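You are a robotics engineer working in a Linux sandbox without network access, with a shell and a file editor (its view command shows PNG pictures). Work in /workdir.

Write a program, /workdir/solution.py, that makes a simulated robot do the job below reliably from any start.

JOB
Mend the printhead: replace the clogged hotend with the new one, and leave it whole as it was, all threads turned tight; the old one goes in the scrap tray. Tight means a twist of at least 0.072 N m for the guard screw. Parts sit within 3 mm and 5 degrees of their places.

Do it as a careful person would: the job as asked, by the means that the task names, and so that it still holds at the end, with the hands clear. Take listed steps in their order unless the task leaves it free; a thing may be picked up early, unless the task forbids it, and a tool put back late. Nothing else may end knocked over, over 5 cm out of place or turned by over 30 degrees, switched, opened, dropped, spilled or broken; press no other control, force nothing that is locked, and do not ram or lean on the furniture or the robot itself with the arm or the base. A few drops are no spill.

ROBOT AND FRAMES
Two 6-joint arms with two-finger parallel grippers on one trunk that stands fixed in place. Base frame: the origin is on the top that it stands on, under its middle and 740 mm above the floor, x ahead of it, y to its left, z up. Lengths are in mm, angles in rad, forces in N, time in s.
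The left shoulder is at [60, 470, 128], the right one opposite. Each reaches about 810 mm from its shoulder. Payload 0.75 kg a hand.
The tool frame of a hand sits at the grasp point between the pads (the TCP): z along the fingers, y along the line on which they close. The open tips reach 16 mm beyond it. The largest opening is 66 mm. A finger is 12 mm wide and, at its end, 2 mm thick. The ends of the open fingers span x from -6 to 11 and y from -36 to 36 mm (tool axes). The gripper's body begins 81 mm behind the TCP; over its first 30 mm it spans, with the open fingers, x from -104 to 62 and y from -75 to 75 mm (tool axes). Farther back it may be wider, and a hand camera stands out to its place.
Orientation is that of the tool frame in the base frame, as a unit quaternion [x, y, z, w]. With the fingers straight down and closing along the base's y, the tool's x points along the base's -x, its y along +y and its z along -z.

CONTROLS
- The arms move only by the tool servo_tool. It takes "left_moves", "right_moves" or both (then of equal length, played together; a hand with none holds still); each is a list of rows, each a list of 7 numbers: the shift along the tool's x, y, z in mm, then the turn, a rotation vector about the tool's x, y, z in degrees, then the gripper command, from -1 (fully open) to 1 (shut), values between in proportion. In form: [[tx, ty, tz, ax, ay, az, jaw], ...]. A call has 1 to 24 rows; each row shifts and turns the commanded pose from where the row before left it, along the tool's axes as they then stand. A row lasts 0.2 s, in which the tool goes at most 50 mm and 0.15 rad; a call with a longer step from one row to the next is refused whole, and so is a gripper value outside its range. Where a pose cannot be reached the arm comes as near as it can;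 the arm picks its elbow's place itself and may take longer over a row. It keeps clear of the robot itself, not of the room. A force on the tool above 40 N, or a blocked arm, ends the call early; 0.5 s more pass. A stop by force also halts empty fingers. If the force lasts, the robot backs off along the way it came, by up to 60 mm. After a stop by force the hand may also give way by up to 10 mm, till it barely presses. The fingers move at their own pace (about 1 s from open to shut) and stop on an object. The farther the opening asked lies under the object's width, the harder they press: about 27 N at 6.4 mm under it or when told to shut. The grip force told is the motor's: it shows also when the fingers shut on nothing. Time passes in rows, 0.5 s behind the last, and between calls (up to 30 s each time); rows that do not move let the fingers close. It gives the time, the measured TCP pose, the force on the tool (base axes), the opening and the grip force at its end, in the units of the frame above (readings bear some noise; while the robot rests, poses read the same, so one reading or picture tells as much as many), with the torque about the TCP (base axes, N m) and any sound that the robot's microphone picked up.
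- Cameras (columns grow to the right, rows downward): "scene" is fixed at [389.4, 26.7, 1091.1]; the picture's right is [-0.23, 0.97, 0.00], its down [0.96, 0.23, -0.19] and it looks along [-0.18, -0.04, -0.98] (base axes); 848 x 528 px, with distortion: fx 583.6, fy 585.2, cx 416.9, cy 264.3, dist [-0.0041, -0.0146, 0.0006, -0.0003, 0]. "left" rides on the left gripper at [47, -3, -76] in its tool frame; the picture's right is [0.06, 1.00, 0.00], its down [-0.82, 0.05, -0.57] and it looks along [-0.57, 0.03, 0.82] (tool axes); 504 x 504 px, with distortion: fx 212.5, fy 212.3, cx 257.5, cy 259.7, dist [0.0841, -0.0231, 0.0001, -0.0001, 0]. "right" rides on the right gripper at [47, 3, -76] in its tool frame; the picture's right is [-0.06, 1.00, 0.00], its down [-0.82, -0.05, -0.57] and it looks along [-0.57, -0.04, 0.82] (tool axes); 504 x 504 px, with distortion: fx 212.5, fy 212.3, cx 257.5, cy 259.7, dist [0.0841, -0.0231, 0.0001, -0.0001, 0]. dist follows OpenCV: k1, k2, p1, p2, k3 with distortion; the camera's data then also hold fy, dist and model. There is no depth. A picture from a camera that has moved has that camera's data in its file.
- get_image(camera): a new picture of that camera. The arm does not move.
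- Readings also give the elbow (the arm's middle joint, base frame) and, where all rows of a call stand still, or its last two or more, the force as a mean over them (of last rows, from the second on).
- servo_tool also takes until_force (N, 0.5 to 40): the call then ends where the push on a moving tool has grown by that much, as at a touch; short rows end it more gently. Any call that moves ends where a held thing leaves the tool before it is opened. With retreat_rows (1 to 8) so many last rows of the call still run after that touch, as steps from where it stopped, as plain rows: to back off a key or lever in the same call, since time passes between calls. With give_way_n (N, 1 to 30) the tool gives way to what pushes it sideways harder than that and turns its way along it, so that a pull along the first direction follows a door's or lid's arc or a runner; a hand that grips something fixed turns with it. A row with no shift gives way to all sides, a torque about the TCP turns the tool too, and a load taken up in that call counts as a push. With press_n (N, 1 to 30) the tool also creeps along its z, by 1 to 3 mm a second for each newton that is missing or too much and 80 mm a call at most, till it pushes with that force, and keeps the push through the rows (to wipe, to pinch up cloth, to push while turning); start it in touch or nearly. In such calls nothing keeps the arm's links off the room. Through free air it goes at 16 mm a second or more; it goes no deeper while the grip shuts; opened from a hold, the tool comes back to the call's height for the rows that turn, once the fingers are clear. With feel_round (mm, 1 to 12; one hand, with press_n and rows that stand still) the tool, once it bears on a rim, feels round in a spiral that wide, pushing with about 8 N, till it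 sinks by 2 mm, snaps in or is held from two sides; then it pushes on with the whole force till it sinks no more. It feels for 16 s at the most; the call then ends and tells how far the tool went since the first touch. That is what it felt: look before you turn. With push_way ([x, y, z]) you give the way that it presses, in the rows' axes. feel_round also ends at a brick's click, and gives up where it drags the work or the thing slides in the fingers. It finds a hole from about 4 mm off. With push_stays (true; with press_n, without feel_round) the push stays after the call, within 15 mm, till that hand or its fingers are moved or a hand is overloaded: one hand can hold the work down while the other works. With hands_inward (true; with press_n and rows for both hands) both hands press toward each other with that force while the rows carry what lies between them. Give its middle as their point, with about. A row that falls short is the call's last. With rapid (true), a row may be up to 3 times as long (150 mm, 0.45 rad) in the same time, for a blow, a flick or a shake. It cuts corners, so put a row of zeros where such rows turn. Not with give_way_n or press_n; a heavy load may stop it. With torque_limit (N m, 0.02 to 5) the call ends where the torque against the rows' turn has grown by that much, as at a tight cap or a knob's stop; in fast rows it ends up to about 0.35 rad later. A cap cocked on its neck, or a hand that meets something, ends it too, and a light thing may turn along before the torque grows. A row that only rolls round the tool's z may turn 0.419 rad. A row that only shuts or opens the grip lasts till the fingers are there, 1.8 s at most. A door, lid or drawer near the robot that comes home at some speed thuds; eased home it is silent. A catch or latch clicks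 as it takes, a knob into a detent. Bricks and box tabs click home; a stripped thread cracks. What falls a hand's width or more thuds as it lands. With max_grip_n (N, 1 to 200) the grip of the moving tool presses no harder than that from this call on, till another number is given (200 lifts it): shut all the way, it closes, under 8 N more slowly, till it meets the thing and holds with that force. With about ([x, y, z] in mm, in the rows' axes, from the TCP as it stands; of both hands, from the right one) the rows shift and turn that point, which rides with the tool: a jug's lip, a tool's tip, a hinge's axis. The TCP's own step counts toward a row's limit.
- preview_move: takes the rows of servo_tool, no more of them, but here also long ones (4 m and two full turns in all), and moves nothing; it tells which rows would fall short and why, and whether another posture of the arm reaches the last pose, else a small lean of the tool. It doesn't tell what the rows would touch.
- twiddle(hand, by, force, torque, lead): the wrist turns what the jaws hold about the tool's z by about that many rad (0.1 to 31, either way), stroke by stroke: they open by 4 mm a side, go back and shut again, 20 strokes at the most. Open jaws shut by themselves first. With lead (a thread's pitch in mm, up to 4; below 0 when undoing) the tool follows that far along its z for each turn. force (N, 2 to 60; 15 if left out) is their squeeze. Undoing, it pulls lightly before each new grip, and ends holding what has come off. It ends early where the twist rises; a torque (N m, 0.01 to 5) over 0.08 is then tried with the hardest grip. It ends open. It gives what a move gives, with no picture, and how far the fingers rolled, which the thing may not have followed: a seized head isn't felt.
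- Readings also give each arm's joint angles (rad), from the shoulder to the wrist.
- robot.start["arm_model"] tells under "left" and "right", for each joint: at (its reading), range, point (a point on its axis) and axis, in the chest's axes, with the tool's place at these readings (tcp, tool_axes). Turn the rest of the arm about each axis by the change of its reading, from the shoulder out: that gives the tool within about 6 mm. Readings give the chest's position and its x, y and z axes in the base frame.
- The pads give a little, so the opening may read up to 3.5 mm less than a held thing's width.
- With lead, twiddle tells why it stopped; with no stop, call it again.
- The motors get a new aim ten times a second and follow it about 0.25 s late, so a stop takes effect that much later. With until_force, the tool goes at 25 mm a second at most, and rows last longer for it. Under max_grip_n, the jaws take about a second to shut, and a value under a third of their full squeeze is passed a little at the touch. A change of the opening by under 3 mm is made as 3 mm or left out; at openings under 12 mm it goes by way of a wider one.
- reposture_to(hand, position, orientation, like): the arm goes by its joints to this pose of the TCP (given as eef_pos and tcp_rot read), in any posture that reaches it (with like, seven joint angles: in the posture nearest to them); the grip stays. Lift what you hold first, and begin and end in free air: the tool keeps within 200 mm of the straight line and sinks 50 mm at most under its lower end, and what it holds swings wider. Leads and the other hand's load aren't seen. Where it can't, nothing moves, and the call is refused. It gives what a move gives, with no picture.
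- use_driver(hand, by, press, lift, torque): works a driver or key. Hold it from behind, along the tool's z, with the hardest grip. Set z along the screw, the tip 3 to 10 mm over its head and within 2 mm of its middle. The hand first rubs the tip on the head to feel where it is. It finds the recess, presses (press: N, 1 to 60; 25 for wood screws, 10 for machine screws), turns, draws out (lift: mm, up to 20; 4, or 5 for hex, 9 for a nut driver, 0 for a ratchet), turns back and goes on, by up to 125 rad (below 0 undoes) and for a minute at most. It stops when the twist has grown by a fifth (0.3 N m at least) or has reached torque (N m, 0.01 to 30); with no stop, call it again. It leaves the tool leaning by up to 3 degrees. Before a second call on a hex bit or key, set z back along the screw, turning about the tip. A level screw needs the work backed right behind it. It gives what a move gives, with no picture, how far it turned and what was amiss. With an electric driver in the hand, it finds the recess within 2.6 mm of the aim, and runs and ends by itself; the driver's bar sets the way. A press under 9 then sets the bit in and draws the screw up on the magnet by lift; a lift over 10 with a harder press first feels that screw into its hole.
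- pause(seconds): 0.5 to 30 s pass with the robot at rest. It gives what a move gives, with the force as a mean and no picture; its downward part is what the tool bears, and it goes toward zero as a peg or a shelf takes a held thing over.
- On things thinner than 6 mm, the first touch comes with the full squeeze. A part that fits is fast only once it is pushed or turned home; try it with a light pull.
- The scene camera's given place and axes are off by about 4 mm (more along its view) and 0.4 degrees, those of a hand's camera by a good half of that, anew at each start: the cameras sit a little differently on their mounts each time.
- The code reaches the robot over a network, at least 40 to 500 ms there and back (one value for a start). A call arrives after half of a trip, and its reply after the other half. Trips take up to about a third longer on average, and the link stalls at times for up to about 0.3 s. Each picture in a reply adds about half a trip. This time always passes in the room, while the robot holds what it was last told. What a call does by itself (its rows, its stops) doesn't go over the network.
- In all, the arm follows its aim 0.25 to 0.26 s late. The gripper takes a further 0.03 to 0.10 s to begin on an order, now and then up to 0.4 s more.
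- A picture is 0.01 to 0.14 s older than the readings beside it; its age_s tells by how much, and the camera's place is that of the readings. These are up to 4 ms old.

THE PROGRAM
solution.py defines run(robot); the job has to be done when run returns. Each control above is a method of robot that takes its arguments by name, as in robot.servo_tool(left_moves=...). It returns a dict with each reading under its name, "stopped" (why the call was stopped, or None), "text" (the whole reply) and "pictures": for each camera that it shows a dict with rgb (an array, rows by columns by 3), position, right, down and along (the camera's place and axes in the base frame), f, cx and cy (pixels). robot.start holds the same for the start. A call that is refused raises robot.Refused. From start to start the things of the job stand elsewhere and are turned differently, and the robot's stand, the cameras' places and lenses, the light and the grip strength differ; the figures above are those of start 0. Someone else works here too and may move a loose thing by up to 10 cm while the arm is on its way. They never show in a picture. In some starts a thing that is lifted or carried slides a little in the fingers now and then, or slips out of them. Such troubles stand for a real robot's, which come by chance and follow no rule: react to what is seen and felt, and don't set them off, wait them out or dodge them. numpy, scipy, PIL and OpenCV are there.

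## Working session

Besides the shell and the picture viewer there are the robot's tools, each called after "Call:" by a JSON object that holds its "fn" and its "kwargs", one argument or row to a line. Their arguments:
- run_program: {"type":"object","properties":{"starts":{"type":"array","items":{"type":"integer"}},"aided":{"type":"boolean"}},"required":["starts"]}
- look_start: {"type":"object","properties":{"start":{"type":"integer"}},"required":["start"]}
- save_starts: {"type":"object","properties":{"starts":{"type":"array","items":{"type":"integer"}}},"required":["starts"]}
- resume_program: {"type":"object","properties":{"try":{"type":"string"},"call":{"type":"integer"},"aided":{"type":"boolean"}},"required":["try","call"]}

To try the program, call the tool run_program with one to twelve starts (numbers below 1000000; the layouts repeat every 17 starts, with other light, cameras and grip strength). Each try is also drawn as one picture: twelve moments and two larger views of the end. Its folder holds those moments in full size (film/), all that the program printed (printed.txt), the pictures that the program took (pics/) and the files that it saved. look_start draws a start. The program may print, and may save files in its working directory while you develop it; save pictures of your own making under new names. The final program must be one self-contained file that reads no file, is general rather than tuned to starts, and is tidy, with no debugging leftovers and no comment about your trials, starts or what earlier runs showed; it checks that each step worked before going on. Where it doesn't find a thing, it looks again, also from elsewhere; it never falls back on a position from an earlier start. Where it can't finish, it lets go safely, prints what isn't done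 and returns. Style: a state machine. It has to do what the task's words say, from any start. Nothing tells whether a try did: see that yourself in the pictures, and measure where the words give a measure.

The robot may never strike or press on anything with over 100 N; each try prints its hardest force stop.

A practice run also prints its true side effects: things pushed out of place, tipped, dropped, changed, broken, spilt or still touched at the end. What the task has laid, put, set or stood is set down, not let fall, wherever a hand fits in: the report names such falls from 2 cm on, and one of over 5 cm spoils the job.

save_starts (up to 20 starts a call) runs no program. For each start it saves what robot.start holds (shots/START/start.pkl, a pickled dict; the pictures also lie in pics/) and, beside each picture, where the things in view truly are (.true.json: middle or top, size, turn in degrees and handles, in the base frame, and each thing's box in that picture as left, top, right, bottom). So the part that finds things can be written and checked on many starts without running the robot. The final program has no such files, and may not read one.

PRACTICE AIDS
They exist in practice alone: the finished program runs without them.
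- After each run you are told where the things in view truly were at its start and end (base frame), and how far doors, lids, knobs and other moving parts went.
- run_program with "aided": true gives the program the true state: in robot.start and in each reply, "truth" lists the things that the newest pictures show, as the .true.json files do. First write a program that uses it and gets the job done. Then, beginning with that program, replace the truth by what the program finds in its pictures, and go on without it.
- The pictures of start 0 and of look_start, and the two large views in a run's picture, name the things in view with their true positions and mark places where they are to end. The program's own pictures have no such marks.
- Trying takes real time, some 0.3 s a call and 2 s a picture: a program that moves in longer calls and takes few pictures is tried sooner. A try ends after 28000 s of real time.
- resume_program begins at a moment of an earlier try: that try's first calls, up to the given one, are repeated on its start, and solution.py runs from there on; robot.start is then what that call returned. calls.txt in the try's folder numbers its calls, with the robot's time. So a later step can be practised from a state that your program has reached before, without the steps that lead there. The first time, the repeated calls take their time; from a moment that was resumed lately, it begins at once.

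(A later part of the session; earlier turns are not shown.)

```bash
cd /workdir; sed -n 481,951p src/60_job.py
```

```text
        yaws = yaw_of(part.pose) + np.array([0, 45, -45, 90, -90, 135, -135, 180]) * DEG
        self.lay(giver, part, self.free_spot(giver, part, (self.nest.middle[0], 0), yaws, suits))
        self.bench.sight(giver, part)

    def in_tray(self, hotend):
        ends = apply(inverse(self.tray.pose) @ hotend.pose, [(-62, 0, 23), (-2, 0, 23)])
        return (np.abs(ends[:, :2]) < (62, 52)).all()

    def place_in_tray(self):
        """Brings the clogged hotend over the tray, wherever that now stands, and gives the pose for it there."""
        bench, far, old = self.bench, self.far, self.old
        for _ in range(4):
            frames = (self.tray.pose @ flat(x, y, yaw * DEG, 4 + old.rest) @ shift(32)
                      for x, y in ((0, 0), (12, 0), (-12, 0), (0, 8), (0, -8)) for yaw in range(0, 360, 30))
            options = sorted(([shift(0, 0, up) @ frame @ inverse(old.place) for up in (0, 70)] for frame in frames),
                             key=lambda poses: abs(far.joints(poses[0])[5]) // 0.9)
            poses = bench.choose(far, options, opening=old.opening, ignore=[self.tray], table=False)
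            if not poses:
                raise Trouble("no way into the scrap tray")
            bench.travel(far, poses[1])
            self.tray.doubt = self.tray.doubt + np.diag(ON_TABLE) ** 2
            if bench.sight(far, self.tray):
                return poses[0] @ old.place
        raise Trouble("the scrap tray does not stay in one place")

    # ---- putting parts in

    def install(self, part, grasps=None):
        """Takes a part from the table, or off again if it sits askew, and lowers it onto its seat."""
        arm = self.near
        self.remove(part, grasps)
        if part.on is not arm:
            self.pick_up(arm, part, grasps)
        self.bench.travel(arm, self.above_seat(part, part.lift + 6))
        self.check_hold(arm, part)
        if part is self.guard:
            self.land_guard()
        else:
            self.land(part)
        self.let_go(arm, part, self.carriage.pose, self.carriage)
        self.check_seated(part)

    def above_seat(self, part, height, offset=SHY):
        """The hand's pose that has a part so high over its seat."""
        return self.carriage.pose @ shift(*offset, height) @ inverse(part.place)

    def come_down(self, part, target, within, tries):
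        self.near.settle(target, within, tries, apply(part.place, NECK), self.carriage.pose[:3, :3] @ (*SHY, 10))

    def land(self, part):
        self.near.move(self.above_seat(part, part.meets + 7), 10)
        for offset in np.subtract(RETRY_OFFSETS, (0.9 * (part is self.new), 0)):
            self.check_hold(self.near, part)
            self.come_down(part, self.above_seat(part, part.meets + 2, offset), 0.5, 4)
            if self.lower(part) < part.guided:
                return
            self.near.move(self.above_seat(part, part.meets + 4, offset), 4)
        raise Trouble(f"the {part.name} does not find its seat")

    def screw_misses(self):
        """How far, by a look, the screws in the held guard are off their posts: first the one under the camera."""
        guard, side = self.guard, int(np.sign(self.guard.place[0, 1]))
        guard.loosen((0.4, 0.4, 0.4, 0.008, 0.008, 0.008))
        proud = shift(0, 0, max(0, THREAD - self.raised(guard)))
        screws = self.screws[::side]
        for screw in screws:
            screw.put(guard.pose @ screw.seat @ proud, guard, (1.3, 1.3, 0.1, 0.002, 0.002, 0.002))
        shares = self.bench.observe(self.near, guard, *screws)
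        misses = np.array([apply(inverse(self.carriage.pose), screw.middle)[:2] - screw.seat[:2, 3] for screw in screws])
        misses[[shares[screw] < 0.45 for screw in screws]] = 9
        return misses - np.multiply(HEAD_GLEAM, (1, side))

    def screws_in_posts(self, leeway=1.25):
        first, second = self.screw_misses()
        return norm(first) < leeway and norm(second - first) < leeway

    def land_guard(self):
        """Lowers the screws into their posts, and then the guard over the fan.

        A screw that has missed is drawn straight up again before it has room to topple.
        """
        arm, guard = self.near, self.guard
        for side, offset in zip(itertools.cycle((1, -1)), RETRY_OFFSETS):
            if self.raised(guard) > guard.meets:
                self.aim_screws(offset)
            for height, leeway in ((guard.meets - 1.2, 1.6), (THREAD + 0.6, 1.25)):
                for _ in range(5):
                    if self.raised(guard) > height + 0.4:
                        arm.dip(min(1.2, self.raised(guard) - height))
                if not self.screws_in_posts(leeway):
                    arm.dip(self.raised(guard) - guard.meets - 4, 6)
                    break
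            else:
                self.land_skirt(side)
                if self.guard_gap() < 2:
                    return
        raise Trouble("the fan guard does not find its seat")

    def aim_screws(self, offset):
        """The screws hang loosely in the guard, so it is they that are brought over the posts."""
        arm, guard, carriage = self.near, self.guard, self.carriage
        arm.move(shift(0, 0, max(0, guard.meets + 9 - self.raised(guard))) @ arm.pose, 3)
        arm.move(self.above_seat(guard, guard.lift, (-26, 0)), 10)
        carriage.loosen(JOLTED)
        self.check_hold(arm, guard)
        arm.move(self.above_seat(guard, guard.meets + 10), 10)
        self.come_down(guard, self.above_seat(guard, guard.meets + 5, (0, 0)), 1.0, 3)
        wanted, aims = np.array(offset) - (arm.dip_drift(2.3) @ carriage.pose[:3, :3])[:2], []
        for attempt in range(7):
            misses = self.screw_misses() - wanted
            if np.abs(misses).max() > 6:
                raise Trouble("a screw does not hang in the guard")
            askew = np.sign(guard.place[0, 1]) * (misses[0, 0] - misses[1, 0])
            if attempt and norm(misses.mean(0)) + max(0, abs(askew) / 2 - 0.3) < 0.3 + 0.06 * attempt:
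                break
            now = inverse(carriage.pose) @ guard.pose
            aims.append([*apply(now, (POST_X, 0, HEAD_TOP))[:2] - (POST_X, 0) - misses.mean(0), yaw_of(now) + 0.7 * askew / (2 * POST_Y)])
            x, y, yaw = np.mean(aims, 0)
            aim = carriage.pose @ shift(x, y, guard.meets + 2.3) @ about(NECK, spin(Z, yaw))
            self.come_down(guard, aim @ inverse(guard.place), 0.45, 4)

    def land_skirt(self, side):
        """Dips a corner of the guard's skirt beside the loose fan, draws it against the fan, and lowers the rest."""
        arm, guard = self.near, self.guard
        corner, axis = np.array([1, side, 0]), unit(np.array([-0.6 * side, 1, 0]))
        for height, out, dip in ((5.4, 1.5, 0), (5.0, 1.5, 5), (4.8, -1.5, 5), (2.5, -1.5, 1), (-1, 0, 0)):
            tilted = shift(*(out * corner + height * Z)) @ about(SKIRT, spin(axis, dip * DEG))
            arm.move(self.carriage.pose @ tilted @ inverse(guard.place), 2.5, touch=True)
        self.check_hold(arm, guard)

    def guard_gap(self):
        """How far the guard's highest corner is above its seat."""
        return apply(inverse(self.carriage.pose) @ self.guard.pose, grid((-50, -8), (-21, 21), [0]))[:, 2].max()

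    def lower(self, part):
        """Lowers a part from just above its guides for as long as it sinks. Gives how high it is left.

        The hotend comes down a little short of its place, and slides on till its groove drops over the saddle.
        """
        arm, height = self.near, part.meets
        arm.nudge(-2.5 * Z, -5.5 * Z)
        for _ in range(4):
            if part is self.new and self.raised(part) > 5:
                arm.nudge(0.7 * self.carriage.pose[:3, 0])
        for _ in range(3):
            if part is not self.new:
                arm.feel(3, 5)
            self.check_hold(arm, part)
            height, before = self.raised(part), height
            if height < 1 or before - height < 1.5:
                break
            if part is self.new:
                arm.nudge(*np.linspace(0, -(height + 1) * Z, 3)[1:])
        return height

    def check_seated(self, part):
        for _ in range(3):
            part.put(self.carriage.pose, self.carriage, (1, 1, 2.5, 0.03, 0.03, 0.02))
            if not self.carriage_lifted(self.near, part):
                break
            view = self.near.pose
            self.seat_carriage()
            self.bench.travel(self.near, view)
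        share = self.bench.observe(self.near, part)[part]
        if share < 0.55 or self.raised(part) > 1.8 + 1.4 * (part is self.clamp) or tilt_of(part.place) > 3 * DEG:
            raise Trouble(f"the {part.name} does not sit right")
        part.put(self.carriage.pose, self.carriage, SEATED)

    # ---- the electric driver

    def work_screws(self, wanted):
        if any(screw.state != wanted for screw in self.screws):
            self.take_driver()
            self.set_bar(wanted == "tight")
            for screw in sorted(self.screws, key=lambda screw: norm(screw.middle - self.far.shoulder)):
                if screw.state != wanted:
                    self.turn_screw(screw, wanted)
        if self.driver.on is self.far:
            self.set_bar(self.bar_as_found)
            self.stow_driver()
        self.inspect_guard()
        for screw in self.screws:
            if screw.state != wanted:
                raise Trouble(f"the {screw.name} is not {wanted} yet")

    def over(self, screw, height, turn=0.0):
        """The driver's pose with its tip so high over a screw's head."""
        point = screw.middle + Z * height
        return flat(*point[:2], self.far.heading(point) - np.pi / 2 + turn, point[2])

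    def read_bar(self, picture):
        """Sees toward which side the bar's red end points, and whether it sticks out."""
        frame = inverse(picture.camera) @ self.driver.pose
        bars = list(itertools.product((1, -1), (False, True)))
        nudged = [frame @ shift(x, 0, z) for x in (0, -1, 1) for z in (0, -1, 1)]
        self.bar = max(bars, key=lambda bar: contrast(picture, bar_shape(*bar), nudged, 1.6).max())

    def take_driver(self):
        bench, far, driver = self.bench, self.far, self.driver
        if driver.on is far:
            return
        holds = [leaning((0, 0, 146), np.pi / 2, tilt * DEG) for tilt in (36, 40, 44, 48)]
        hold = next((hold for hold in holds if all(far.reaches(self.over(screw, 35) @ hold) for screw in self.screws)), holds[-1])
        for _ in range(4):
            ways = sorted((driver.pose, driver.pose @ spin(Z, np.pi)), key=lambda way: -way[:2, 1] @ (driver.middle - far.shoulder)[:2])
            poses = bench.choose(far, ([way @ hold @ shift(0, 0, -back) for back in (0, 75)] for way in ways), 8, 0, ignore=[driver], opening=FULL_OPENING)
            if not poses:
                raise Trouble("the far hand cannot get at the driver")
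            driver.put(poses[0] @ inverse(hold), doubt=(5, 5, 2, 0.03, 0.03, 0.08))
            bench.travel(far, poses[1], FULL_OPENING)
            if bench.sight(far, driver):
                break
        far.move(driver.pose @ hold @ shift(0, 0, -38), 14)
        driver.loosen((2, 2, 1.5, 0.02, 0.02, 0.04))
        self.block.put(flat(*apply(driver.pose, (0, 0, 60))[:2], yaw_of(self.block.pose)))
        picture = far.picture()
        if bench.observe(far, driver, self.block, picture=picture)[driver] < 0.5:
            raise Trouble("the driver is gone from before the hand")
        self.read_bar(picture)
        self.bar_as_found = self.bar[1] if self.bar_as_found is None else self.bar_as_found
        yaw = yaw_of(inverse(self.block.pose) @ driver.pose)
        self.driver_yaw = yaw if self.driver_yaw is None else yaw + wrap(2 * (self.driver_yaw - yaw)) / 2
        far.move(driver.pose @ hold, 10, touch=True)
        far.settle(driver.pose @ hold, 0.8, 3)
        if abs(far.grip(0) - driver.width) > 3:
            far.grip(FULL_OPENING)
            raise Trouble("the fingers did not shut on the driver as they should")
        driver.put(driver.pose, far)
        far.weight, start = DRIVER_WEIGHT, far.pose
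        for height, step in ((10, 3), (35, 8), (62, 8), (BLOCK_TOP + 24, 13)):
            far.move(shift(0, 0, height) @ start, step)
        self.check_hold(far, driver)

    def stow_driver(self):
        bench, far, driver, block = self.bench, self.far, self.driver, self.block

        def aim(height, x=0, y=0):
            return block.pose @ spin(Z, self.driver_yaw) @ shift(x, y, height) @ inverse(driver.place)

        for _ in range(3):
            poses = bench.choose(far, ([aim(BLOCK_TOP + 26, x, y)] for y in (-62, -45) for x in (22, -22)), 14, 0)
            bench.travel(far, poses[0] if poses else aim(BLOCK_TOP + 26))
            self.check_hold(far, driver)
            block.loosen(ON_TABLE)
            if bench.sight(far, block):
                break
        far.move(aim(BLOCK_TOP + 16), 14)
        tip = driver.place[:3, 3]
        for x, y in ((0, 0), (0, 3.5), (0, -3.5), (3.5, 0), (-3.5, 0), (0, 7), (0, -7)):
            far.move(aim(BLOCK_TOP + 9, x, y), 5)
            far.settle(aim(BLOCK_TOP + 5, x, y), 0.9, 4, tip)
            far.move(aim(BLOCK_TOP - 6, x, y), 3, touch=True)
            if driver.pose[2, 3] < block.pose[2, 3] + BLOCK_TOP - 3:
                break
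        else:
            raise Trouble("the driver does not find its hole")
        for height in (BLOCK_TOP - 16, 14, DRIVER_REST - 1):
            far.move(aim(height, x, y), 7 if height > 10 else 3, touch=True)
            if driver.pose[2, 3] > block.pose[2, 3] + height + 6:
                raise Trouble("the driver does not go into its hole")
        far.weight = 0.0
        far.ease()
        far.grip(FULL_OPENING)
        driver.put(level(driver.pose, DRIVER_REST), doubt=(3, 3, 2, 0.03, 0.03, 0.05))
        far.move(far.pose @ shift(0, 0, -75), 14)
        bench.sight(far, driver)

    def set_bar(self, driving):
        """Pinches the bar's end in with the near hand, while the far hand holds the driver out to it."""
        bench, near, far, driver = self.bench, self.near, self.far, self.driver
        if self.bar[1] == driving:
            return
        side = -self.bar[0] if driving else self.bar[0]
        pinch = leaning((3 * side, -5, 109), -np.pi / 2, 70 * DEG) @ spin(Z, -side * 14 * DEG) @ shift(0, 0, -TIP) @ PAD
        yaw = far.heading(near.shoulder) - np.pi / 2
        stations = [flat(x, y, yaw, z) @ spin(X, 15 * DEG) @ shift(0, 0, -102)
                    for z in (260, 300) for x in (170, 140, 210, 250) for y in (0, 40, -40)]
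        near_gap = bench.clearance(near, [far], FULL_OPENING)
        fitting = [station for station in stations
                   if all(near.reaches(tool) and near_gap(near.joints(tool)) > MARGIN for tool in (station @ pinch, station @ pinch @ shift(0, 0, -70)))]
        bench.travel(near, bench.perch(near), FULL_OPENING)
        poses = bench.choose(far, ([station @ inverse(driver.place)] for station in fitting))
        if not poses:
            raise Trouble("no room to switch the driver")
        bench.travel(far, poses[0])
        self.check_hold(far, driver)
        bench.travel(near, driver.pose @ pinch @ shift(0, 0, -70), meet=True)
        for back, doubt in ((32, (5, 5, 5, 0.03, 0.03, 0.03)), (0, (2, 2, 2, 0.02, 0.02, 0.02))):
            driver.loosen(doubt)
            if bench.observe(near, driver)[driver] < 0.45:
                raise Trouble("the near camera does not show the driver")
            near.move(driver.pose @ pinch @ shift(0, 0, -back), 10)
        near.move(driver.pose @ pinch)
        for force in (8, 18, 32):
            if near.grip(0, max_grip_n=force) < 47.5 or "click" in near.heard:
                break
        near.grip(FULL_OPENING, max_grip_n=200)
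        near.move(near.pose @ shift(0, 0, -70), 14)
        driver.loosen(IN_HAND)
        picture = near.picture()
        bench.observe(near, driver, picture=picture)
        self.read_bar(picture)
        bench.travel(near, bench.perch(near), meet=True)
        self.check_hold(far, driver)
        if self.bar[1] != driving:
            raise Trouble("the driver's bar did not switch")

    def turn_screw(self, screw, wanted):
        """Sets the bit into a screw under the eyes of both hands, and pushes, which makes the driver run."""
        bench, near, far, driver = self.bench, self.near, self.far, self.driver
        hovers = ([self.over(screw, 24, turn * DEG) @ inverse(driver.place)] for turn in (0, 10, -10, 20, -20))
        poses = bench.choose(far, hovers, ignore=[self.nest, near])
        if not poses:
            raise Trouble(f"the driver does not reach the {screw.name}")
        turn = yaw_of(poses[0] @ driver.place) - yaw_of(self.over(screw, 0))

        def aim(height):
            return self.over(screw, height, turn) @ inverse(driver.place)

        def watch(view):
            bench.travel(near, view, FULL_OPENING, meet=True)
            if bench.observe(near, driver, screw)[driver] < 0.45:
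                raise Trouble("the near camera does not show the bit")

        bench.travel(far, poses[0])
        self.check_hold(far, driver)
        far.move(aim(12), 6)
        pairs = ([near.facing(screw.middle, side + swing, tilt, distance, 33) for side in (40, -40)]
                 for swing in (0, 20, -20, 40, -40) for distance in (235, 265) for tilt in (22, 12))
        views = bench.choose(near, pairs, 18, 8)
        if not views:
            raise Trouble(f"no clear view of the {screw.name}")
        for _ in range(5):
            views.sort(key=lambda view: norm(view[:3, 3] - near.pose[:3, 3]))
            driver.loosen((2, 2, 2, 0.01, 0.01, 0.01))
            watch(views[0])
            watch(views[1])
            done = self.set_bit(screw, aim) and self.run_driver(wanted)
            self.draw_bit()
            if done:
                screw.stands(0 if wanted == "tight" else THREAD, wanted)
            else:
                screw.loosen((0.5, 0.5, 2, 0.003, 0.003, 0.003))
            far.move(aim(24 if done else 14), 6)
            self.check_hold(far, driver)
            if done:
                return
        raise Trouble(f"the {screw.name} does not turn {wanted}")

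    @property
    def bit_height(self):
        """How far the bit's tip is above where it stands in a tight screw."""
        return apply(inverse(self.carriage.pose), self.driver.pose[:3, 3])[2] - HEAD_TOP + RECESS

    def set_bit(self, screw, aim):
        """Lowers the bit lightly onto a screw. Tells whether it came to stand in the recess."""
        far, driver = self.far, self.driver
        for within in (1.2, 0.8):
            far.settle(aim(4), within, 3, driver.place[:3, 3])
            self.bench.observe(self.near, driver)
        far.nudge(-3 * Z, -6 * Z, -9 * Z)
        miss = driver.pose[:3, 3] - screw.middle
        return norm(miss[:2]) < 3.6 and -RECESS - 3 < miss[2] < 1.5

    def run_driver(self, wanted):
        """Pushes on the driver, which makes it run, till its clutch clicks or the screw has risen out of its thread."""
        start, heights = self.driver.pose[:2, 3], []
        for _ in self.far.press([4, 8] + [13] * 16):
            heights.append(self.bit_height)
            if norm(self.driver.pose[:2, 3] - start) > 4:
                break
            if wanted == "tight" and "click" in self.far.heard:
                return heights[-1] < THREAD / 2
            if wanted == "loose" and len(heights) > 7 and heights[-1] - heights[-4] < 0.4:
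                return heights[-1] > THREAD / 2 or heights[-1] - min(heights) > 0.8 * THREAD
        return False

    def draw_bit(self):
        """Lifts the bit out of the recess, turning it to and fro so that it does not take the carriage along."""
        far, start, tip = self.far, self.far.pose, self.driver.pose[:3, 3]
        for swing in (2.5, 4, 6):
            steps = [(0, swing), (0, swing), (1, 0.5), (2, swing), (3, 0.5), (4, swing), (4.5, swing / 2), (4.5, swing / 2)]
            far.follow([far.joints(far.reading_for(shift(0, 0, up) @ about(tip, spin(Z, turn * DEG)) @ start))
                        for up, turn in steps], touch=True)
            if not self.carriage_lifted(self.near, self.driver):
                return
        raise Trouble("the bit sticks in the screw")

    def inspect_guard(self):
        """Looks from two sides whether the guard lies flat, and how far each screw's head stands above its tight place."""
        bench, near, guard = self.bench, self.near, self.guard
        between = apply(guard.pose, (POST_X - 10, 0, HEAD_TOP))
        views = bench.choose(near, ([near.facing(between, swing + side, tilt, distance) for side in (40, -40)]
                                    for distance in (140, 165) for tilt in (28, 18) for swing in (0, 25, -25)))
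        if not views:
            raise Trouble("no clear view of the screws")
        guard.put(self.carriage.pose, self.carriage, (1, 1, 1.5, 0.05, 0.05, 0.02))
        for screw in self.screws:
            screw.put(self.carriage.pose @ screw.seat @ shift(0, 0, THREAD / 2), self.carriage, (0.3, 0.3, 2.5, 0.002, 0.002, 0.002))
        shares = []
        for view in views:
            bench.travel(near, view, FULL_OPENING)
            shares.append(bench.observe(near, guard, *self.screws))
        gap, heights = self.guard_gap(), [screw.place[2, 3] for screw in self.screws]
        guard.put(self.carriage.pose, self.carriage, SEATED)
        for screw, height in zip(self.screws, heights):
            screw.on = guard
            contradicts = height > 2.6 if screw.state == "tight" else height < 1.6
            screw.stands(height, "unknown" if contradicts else screw.state)
        for thing in (guard, *self.screws):
            if max(share[thing] for share in shares) < 0.45:
                raise Trouble(f"the {thing.name} is not to be seen in its place")
        if gap > 2.3:
            raise Trouble("the fan guard does not lie flat")

    # ---- when a step fails

    def recover(self):
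        """Notes what the hands have lost, takes them clear, and looks at everything anew."""
        fallen = []
        for arm in self.arms:
            arm.ease()
            for thing in [thing for thing in self.bench.things if thing.on is arm]:
                if arm.opening < thing.width - 4:
                    thing.put(level(thing.pose, thing.rest), doubt=SPOTTED)
                    fallen.append(thing)
                    arm.weight = 0.0
                elif isinstance(thing, Part) and self.on_guides(thing):
                    self.let_go(arm, thing, self.carriage.pose, self.carriage)
        for arm in (self.near, self.far):
            self.back_off(arm)
        self.look_round(fallen)

    def on_guides(self, part):
        place = apply(inverse(self.carriage.pose) @ part.pose, NECK) - NECK
        return norm(place[:2]) < 2.5 and place[2] < part.guided

    def back_off(self, arm):
        """Draws a hand out from among things: an empty one backward, a laden one upward."""
        laden = bool(self.bench.load(arm))
        gap = self.bench.clearance(arm)
        if not laden:
            arm.grip(np.clip(arm.opening + 14, 30, FULL_OPENING), max_grip_n=200)
        for _ in range(4):
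            target = shift(0, 0, 25) @ arm.pose if laden else arm.pose @ shift(0, 0, -25)
            if gap(arm.joints(arm.pose)) > 12 or not arm.reaches(target):
                break
            arm.move(target, 7, touch=True)

    def give_up(self, state):
        """Puts down what the hands hold, takes them clear, and tells what is left to do."""
        for arm in self.arms:
            for thing in [thing for thing in self.bench.things if thing.on is arm]:
                for _ in range(3):
                    if thing.on is arm:
                        self.attempt(self.stow_driver if thing is self.driver else lambda: self.park(thing, arm))
            self.attempt(lambda: self.bench.travel(arm, self.bench.perch(arm)))
        print("Not done:", ", ".join(STEPS[STEPS.index(state):]))

    def attempt(self, step):
        """Gives what a step gives; if it fails, says why and recovers as far as that goes."""
        for action in (step, self.recover, self.recover):
            try:
                return action()
            except (Trouble, self.robot.Refused) as trouble:
                print("Trouble:", trouble)


def run(robot):
    Job(robot).run()
```

```bash
cd /workdir; cat src/40_arm.py; cat dev/mk.sh dev/tr.sh dev/st.sh; cat dev/ed.py
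```

```text
# --------------------------------------------------------------------------- the arms

UPPER_ARM, ELBOW_OFFSET, FOREARM, HAND = np.hypot(60, 300), np.arctan2(60, 300), 300.0, 199.8
FULL_OPENING = 66.0
HAND_BALLS = [(0, 0, -96, 35), (45, 0, -90, 28), (-45, 0, -100, 28), (-76, 0, -108, 30), (0, 0, -135, 38), (0, 0, -170, 35)]
JOINT_SAG = np.array([0, -0.012, -0.011, 0, -0.002, 0])
JOINT_PLAY = np.array([0.004, 0.0105, 0.008, 0.003, 0.0025, 0.006])
JOINT_STIFFNESS = np.array([240.0, 240.0, 240.0, 75.0, 75.0, 15.0]) * 1000


def jaw_for(opening):
    return float(np.clip(1 - 2 * opening / FULL_OPENING, -1, 1))


def path_between(start, end, step, turn_step=0.11):
    """Evenly spaced poses along the straight way from start to end, end included."""
    turn = turn_of(inverse(start) @ end)
    count = int(max(1, np.ceil(norm(end[:3, 3] - start[:3, 3]) / step), np.ceil(norm(turn) / turn_step)))
    return [pose(start[:3, 3] + (end[:3, 3] - start[:3, 3]) * share, (start @ pose(turn=turn * share))[:3, :3])
            for share in np.arange(1, count + 1) / count]


class Arm:
    """One arm: its kinematics, what its readings are off by, and moves to true poses."""

    def __init__(self, robot, side):
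        self.robot, self.side = robot, side
        model = robot.start["arm_model"][side]
        self.shoulder = np.array(model["point"][1]) + robot.start["chest position"]
        self.sense = np.sign(model["axis"][0][2])
        self.limits = np.delete(model["range"], 2, 0)
        self.note(robot.start)
        self.command = self.read.copy()
        self.jaw = jaw_for(self.opening)
        self.mount = inverse(self.read) @ Picture(robot.start["pictures"][side]).camera
        self.other = None
        self.errors = np.zeros(12)
        self.stand_doubt = np.array([4, 4, 2, 0.003, 0.003, 0.003])
        self.sightings = []
        self.slack = np.zeros(6)
        self.slack_pose = self.read
        self.weight = 0.0
        self.lag = np.c_[JOINT_SAG, JOINT_PLAY]
        self.way, self.trim = np.zeros(6), np.zeros(3)
        self.lag_doubt = np.tile(np.diag([0.004, 0.002]) ** 2, (6, 1, 1))

    # ---- kinematics

    def links(self, q):
        """The elbow's and the wrist's place and the tool's pose at joint angles q."""
        base = spin(Z, self.sense * q[0])[:3, :3]
        elbow = self.shoulder + base @ [np.sin(q[1] + ELBOW_OFFSET), 0, np.cos(q[1] + ELBOW_OFFSET)] * UPPER_ARM
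        forearm = base @ spin(Y, q[1] + q[2])[:3, :3]
        wrist = elbow + forearm[:, 2] * FOREARM
        turn = forearm @ (spin(Z, self.sense * q[3]) @ spin(Y, q[4]) @ spin(Z, self.sense * q[5]))[:3, :3]
        return elbow, wrist, pose(wrist + turn[:, 2] * HAND, turn)

    def forward(self, q):
        return self.links(q)[2]

    def slopes(self, q, point=(0, 0, 0)):
        """How a point of the tool moves with each joint."""
        return np.column_stack([apply(self.forward(q + nudge) - self.forward(q), point) for nudge in np.eye(6) * 1e-4]) * 1e4

    def joints(self, tool):
        """Joint angles for a tool pose, elbow up; stretched out toward it if it is too far."""
        wrist = tool[:3, 3] - tool[:3, 2] * HAND - self.shoulder
        heading = np.arctan2(wrist[1], wrist[0])
        bend = np.arccos(np.clip((wrist @ wrist - UPPER_ARM ** 2 - FOREARM ** 2) / (2 * UPPER_ARM * FOREARM), -1, 1))
        lean = np.arctan2(norm(wrist[:2]), wrist[2]) - np.arctan2(FOREARM * np.sin(bend), UPPER_ARM + FOREARM * np.cos(bend))
        rest = (spin(Z, heading) @ spin(Y, lean + bend))[:3, :3].T @ tool[:3, :3]
        return np.array([self.sense * heading, lean - ELBOW_OFFSET, bend + ELBOW_OFFSET,
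                         self.sense * np.arctan2(rest[1, 2], rest[0, 2]), np.arccos(np.clip(rest[2, 2], -1, 1)),
                         self.sense * np.arctan2(rest[2, 1], -rest[2, 0])])

    def heading(self, point):
        return np.arctan2(point[1] - self.shoulder[1], point[0] - self.shoulder[0])

    def reaches(self, tool):
        """Whether the arm gets to a true pose with room to spare in all joints, and without a straight wrist."""
        q = self.joints(tool)
        read = q - self.errors[:6]
        return bool((read > self.limits[:, 0] + 0.04).all() and (read < self.limits[:, 1] - 0.04).all()
                    and q[2] > ELBOW_OFFSET + 0.42 and q[4] > 0.25 and abs(q[3]) < 1.7)

    def balls(self, q, opening=None):
        """The fingers (ten balls), the hand and the forearm at joint angles q, as rows of x, y, z and radius."""
        half = (self.opening if opening is None else opening) / 2
        pairs = np.array([(2.5, half + 2, 10, 6), (2, half + 6, -8, 12), (0, half + 12, -35, 17), (0, half + 14, -62, 22),
                          (0, 50, -96, 28)])
        hand = np.vstack([pairs, pairs * (1, -1, 1, 1), HAND_BALLS])
        elbow, wrist, tool = self.links(q)
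        return np.vstack([np.c_[apply(tool, hand[:, :3]), hand[:, 3]], np.c_[np.linspace(wrist, elbow, 7), np.full(7, 36)]])

    def trunk_balls(self, q):
        """The arm's foot and its upper arm, likewise."""
        foot = np.c_[self.shoulder - [(0, 0, 75), (0, 0, 10)], [80, 100]]
        return np.vstack([foot, np.c_[np.linspace(self.shoulder, self.links(q)[0], 7), np.full(7, 36)]])

    # ---- from readings to true poses and back

    def note(self, reply):
        """Takes in the readings of a reply. The joints tell the hand's turn more steadily than its quaternion does."""
        self.reply = reply
        self.read = pose(reply[self.side + "_eef_pos"], self.forward(np.delete(reply[self.side + "_joint angles"], 2))[:3, :3])
        self.opening = reply[self.side + "_opening"]
        self.heard = reply.get("heard") or ""

    def call(self, control, **arguments):
        reply = control(**arguments)
        self.note(reply)
        self.other.note(reply)

    def modelled(self, read, errors):
        return from_twist(errors[6:]) @ self.forward(self.joints(read) + errors[:6])

    def true(self, read=None):
        """The true pose at a reading: joint and base errors, and near the last sighting what these left over."""
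        read = self.read if read is None else read
        apart = twist_of(inverse(self.slack_pose) @ read)
        nearness = np.exp(-(norm(apart[:3]) / 120) ** 2 - (norm(apart[3:]) / 0.8) ** 2)
        return self.modelled(read, self.errors) @ from_twist(self.slack * nearness)

    @property
    def pose(self):
        return self.true()

    def reading_for(self, target):
        read = target
        for _ in range(5):
            read = read @ inverse(self.true(read)) @ target
        return read

    def sighted(self, tool, covariance):
        """Takes in that the tool was seen to be truly at this pose."""
        whiten = np.linalg.inv(np.linalg.cholesky(covariance + np.diag([0.6] * 3 + [0.003] * 3) ** 2))
        others = [s for s in self.sightings if norm(twist_of(inverse(s[0]) @ self.read) * (1, 1, 1, 100, 100, 100)) > 20]
        self.sightings = others[-24:] + [(self.read, tool, whiten)]
        sigma = np.r_[0.008, 0.012, 0.015, 0.05, 0.05, 0.05, self.stand_doubt]

        def misses(errors):
            return np.concatenate([w @ twist_of(inverse(self.modelled(r, errors)) @ t) for r, t, w in self.sightings]
                                  + [errors / sigma])

        for _ in range(2 if len(self.sightings) < 3 else 1):
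            miss = misses(self.errors)
            slopes = np.column_stack([misses(self.errors + nudge) - miss for nudge in np.diag(sigma * 1e-3)]) * 1e3
            self.errors = self.errors - np.linalg.lstsq(slopes, miss, rcond=None)[0] * sigma
        self.slack = twist_of(inverse(self.modelled(self.read, self.errors)) @ tool)
        self.slack_pose = self.read

    def anchor(self):
        """Moves the frame of the sightings onto the arm's own stand, and gives that change."""
        change = inverse(level(from_twist(self.errors[6:]), 0))
        self.sightings = [(read, change @ tool, whiten) for read, tool, whiten in self.sightings]
        self.errors[6:] = twist_of(change @ from_twist(self.errors[6:]))
        return change

    # ---- the hand's camera

    def picture(self, blank=True):
        self.call(self.robot.pause, seconds=0.5)
        picture = Picture(self.robot.get_image(camera=self.side)["pictures"][self.side])
        picture.camera = self.pose @ self.mount
        if blank:
            blank_fingers(picture, self.mount, self.opening)
        return picture

    def facing(self, point, turn, tilt, distance, aside=14):
        """The pose from which the camera sees a point aside of the fingers' way. The angles are in degrees."""
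        tool = leaning((0, 0, 0), self.heading(point) + turn * DEG, tilt * DEG)
        return shift(*(point - apply(tool, self.mount[:3, 3] + distance * spin(Y, -aside * DEG)[:3, 2]))) @ tool

    def calibrate_camera(self):
        """Finds where the camera truly sits on the hand from the outline of the fingers."""
        picture, fingers, given = self.picture(blank=False), finger_shape(self.opening), self.mount

        def mount(x):
            return shift(*x[:3]) @ given @ pose(turn=x[3:])

        steps = np.arange(-8, 8.1, 1)
        places = grid(steps, steps, steps)
        scores = contrast(picture, fingers, [inverse(given) @ shift(*-place) for place in places], 0.9)
        fit = Fit(picture, lambda x: [(fingers, inverse(mount(x)))], [3, 3, 3, 0.003, 0.003, 0.003], (3, 2, 1.5),
                  np.r_[places[scores.argmax()], 0, 0, 0])
        if fit.share[0] > 0.8:
            self.mount = mount(fit.x)
        return fit.share[0] > 0.8

    # ---- moving
    # A joint trails its command by a sag and, with the way that it last turned, by its play: both are learnt.

    def send(self, commands, opening=None, **options):
        """Plays commanded poses, a row each or more where they lie far apart."""
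        if opening is not None:
            self.jaw = jaw_for(opening)
        commands = [part for start, end in zip([self.command] + commands, commands) for part in path_between(start, end, 48, 0.14)]
        for first in range(0, len(commands), 24):
            rows, command = [], self.command
            for following in commands[first:first + 24]:
                step, command = twist_of(inverse(command) @ following), following
                rows.append([*map(float, step[:3]), *map(float, step[3:] / DEG), self.jaw])
            self.call(self.robot.servo_tool, **{self.side + "_moves": rows}, **options)
            self.command = command
            short = [f"the {key}" for key in self.reply if "out of reach" in key]
            why = self.reply["stopped"] or "".join(short)
            if why:
                self.hold()
                raise Trouble(why)

    def hold(self):
        """Commands the pose that the arm is in outright, where it is not known what the commanded pose has become."""
        self.command = self.aim(self.joints(self.read))
        with contextlib.suppress(self.robot.Refused):
            self.call(self.robot.reposture_to, hand=self.side, position=self.command[:3, 3].tolist(),
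                      orientation=Rotation.from_matrix(self.command[:3, :3]).as_quat().tolist(),
                      like=self.reply[self.side + "_joint angles"])

    def bend(self, q, weight=None):
        """How far the joints yield to a weight in the hand."""
        return self.slopes(q)[2] * (self.weight if weight is None else weight) / JOINT_STIFFNESS

    def aim(self, q, way=0):
        """The command that brings the joints to q, turning the given ways."""
        return self.forward(q + self.lag[:, 0] + way * self.lag[:, 1] + self.bend(q))

    def follow(self, path, opening=None, touch=False, **options):
        """Leads the joints through a list of angles. With touch, things may be in the way, and nothing is learnt."""
        at = self.joints(self.read)
        leg, commands = np.zeros(6), []
        for q in path:
            step = np.where(np.abs(q - at) > 0.0012, q - at, 0)
            leg, at = np.where(leg * step < 0, step, leg + step), at + step
            commands.append(self.aim(at, np.sign(leg)))
        self.send(commands, opening, **options)
        self.way = np.sign(leg)
        if not touch:
            self.learn_lag(self.way * (np.abs(leg) > 0.004))

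    def move(self, target, step=25.0, **options):
        """Goes straight to a true pose, by so many mm a row."""
        self.follow([self.joints(tool) for tool in path_between(self.read, self.reading_for(target), step)], **options)

    def learn_lag(self, way):
        gap = wrap(self.joints(self.command) - self.joints(self.read)) - self.bend(self.joints(self.read))
        for joint, (lag, doubt) in enumerate(zip(self.lag, self.lag_doubt)):
            shares = np.array([1, way[joint]])
            miss = gap[joint] - lag @ shares
            if not way[joint]:
                miss = np.sign(miss) * max(0, abs(miss) - lag[1] - 0.002)
            if miss:
                doubt += np.diag([0.0006 ** 2 + (abs(miss) > 0.009) * miss ** 2, 0.0002 ** 2])
                gain = doubt @ shares / (shares @ doubt @ shares + 0.0016 ** 2)
                lag += gain * miss
                doubt -= np.outer(gain, shares @ doubt)
        self.lag[:, 1] = np.clip(self.lag[:, 1], 0.5 * JOINT_PLAY, 1.8 * JOINT_PLAY)
        self.trim = np.zeros(3)

    def approach(self, target, run):
        """Comes to a true pose from the end of run, with a run-up in every joint, so that their friction acts the same each time."""
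        wanted = self.reading_for(target)
        goal, above = self.joints(wanted), self.joints(shift(*run) @ wanted)
        along = unit(run) @ self.slopes(goal)
        way = np.sign(np.select([np.abs(above - goal) > 0.002, np.abs(along) > 20], [above - goal, along], (1, 1, 1, -1, 1, 1)))
        back = goal + way * np.maximum(np.abs(above - goal), 0.012)
        self.follow([back, back, (goal + above) / 2, goal], touch=True)

    def settle(self, target, within=0.5, tries=6, point=(0, 0, 0), run=10 * Z):
        """Comes down on a true pose again and again, trimming the aim, till a point of the tool ends where it should."""
        for attempt in range(tries):
            self.approach(shift(*self.trim) @ target, run)
            miss = apply(target, point) - apply(self.pose, point)
            if norm(miss * (1, 1, 0.5)) < within:
                break
            self.trim = np.clip(self.trim + miss * max(0.45, 0.8 - 0.2 * attempt), -4, 4)

    def nudge(self, *offsets):
        """Shifts the command by each offset in turn, which leaves every joint's friction as it is."""
        self.send([shift(*offset) @ self.command for offset in offsets])

    def dip(self, depth, rows=1):
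        """Lowers the hand by its shoulder alone, with the other joints slack, so that none of them slips and shifts it aside."""
        turn = -depth / self.slopes(self.joints(self.read))[2, 1] * np.eye(6)[1]
        start = self.joints(self.command) + (np.sign(turn) - self.way) * self.lag[:, 1]
        self.send([self.forward(q) for q in np.linspace(start, start + turn, rows + 1)[1:]])
        self.way = np.sign(turn)

    def dip_drift(self, depth):
        """How the fingertips move in a dip."""
        slope = self.slopes(self.joints(self.read), (0, 0, TIP))[:, 1]
        return -depth * slope / slope[2]

    def feel(self, width, force):
        """Feels round on a rim for the way in, and pushes home."""
        self.call(self.robot.servo_tool, **{self.side + "_moves": [[0] * 6 + [self.jaw]] * 2}, press_n=force, feel_round=width)
        self.hold()

    def press(self, forces):
        """Pushes straight down with one force after the other, and keeps the hand upright and over its place."""
        home = self.read.copy()
        lead = wrap(self.joints(self.command) - self.joints(home))
        give = self.bend(self.joints(home), -1)
        for force in forces:
            goal = self.joints(shift(0, 0, self.read[2, 3] - home[2, 3]) @ home)
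            lead += 0.7 * (goal - self.joints(self.read))
            self.send([self.forward(goal + lead + give * force)])
            yield force

    def ease(self):
        """Takes the push out of the command, so that the hand stays where it is when it lets go."""
        q = self.joints(self.read)
        lead = wrap(self.joints(self.command) - self.joints(self.aim(q)))
        self.send([self.aim(q, np.clip(lead / self.lag[:, 1], -0.8, 0.8))])

    def grip(self, opening, **options):
        self.send([self.command] * 2, opening, **options)
        return self.opening
#!/bin/bash
# usage: mk.sh 'python expression for run(robot)' [extra files]
cd /workdir; e="$1"; shift; cat src/*.py dev/harness.py "$@" > solution.py; printf "\n\ndef run(robot):\n    $e\n" >> solution.py; python3 -m py_compile solution.py; python3 -m pyflakes solution.py 2>/dev/null | head
#!/bin/bash
# compact trace: tr.sh NNN[_startK] [from-pattern] [to-pattern]
sed -E 's/array//g; s/ +/ /g; s/\[ /[/g; s/ \]/]/g; s/:0\.([0-9][0-9])/\1/g; s/:1\.00/99/g; s/\.0([],])/\1/g; s/\. / /g; s/\.\]/]/g; s/np.float64//g; s/ screw0*\b//; s/\(.H., \(([^)]*)\)\)/H\1/g' $(ls -d /workdir/runs/$1 /workdir/runs/$1* 2>/dev/null | awk "length(\$0)<m||!m{m=length(\$0);s=\$0}END{print s}")/trace.txt | sed -n "/${2:-.}/,${3:+/}${3:-\$}${3:+/}p"
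#!/bin/bash
# step summary
dev/tr.sh "$@" | grep -E '^===|->|##|!!' | cut -c1-170
import glob
def sub(f,a,b,n=1):
    f=glob.glob(f'/workdir/src/{f}*.py')[0] if f.isdigit() else f
    s=open(f).read(); assert a in s,(f,a); assert n==0 or s.count(a)==n,(f,a,s.count(a)); open(f,'w').write(s.replace(a,b))
def between(f,a,b,new):
    f=glob.glob(f'/workdir/src/{f}*.py')[0] if f.isdigit() else f
    s=open(f).read(); i=s.index(a); j=s.index(b,i+1) if b else len(s); open(f,'w').write(s[:i]+new+s[j:])
```

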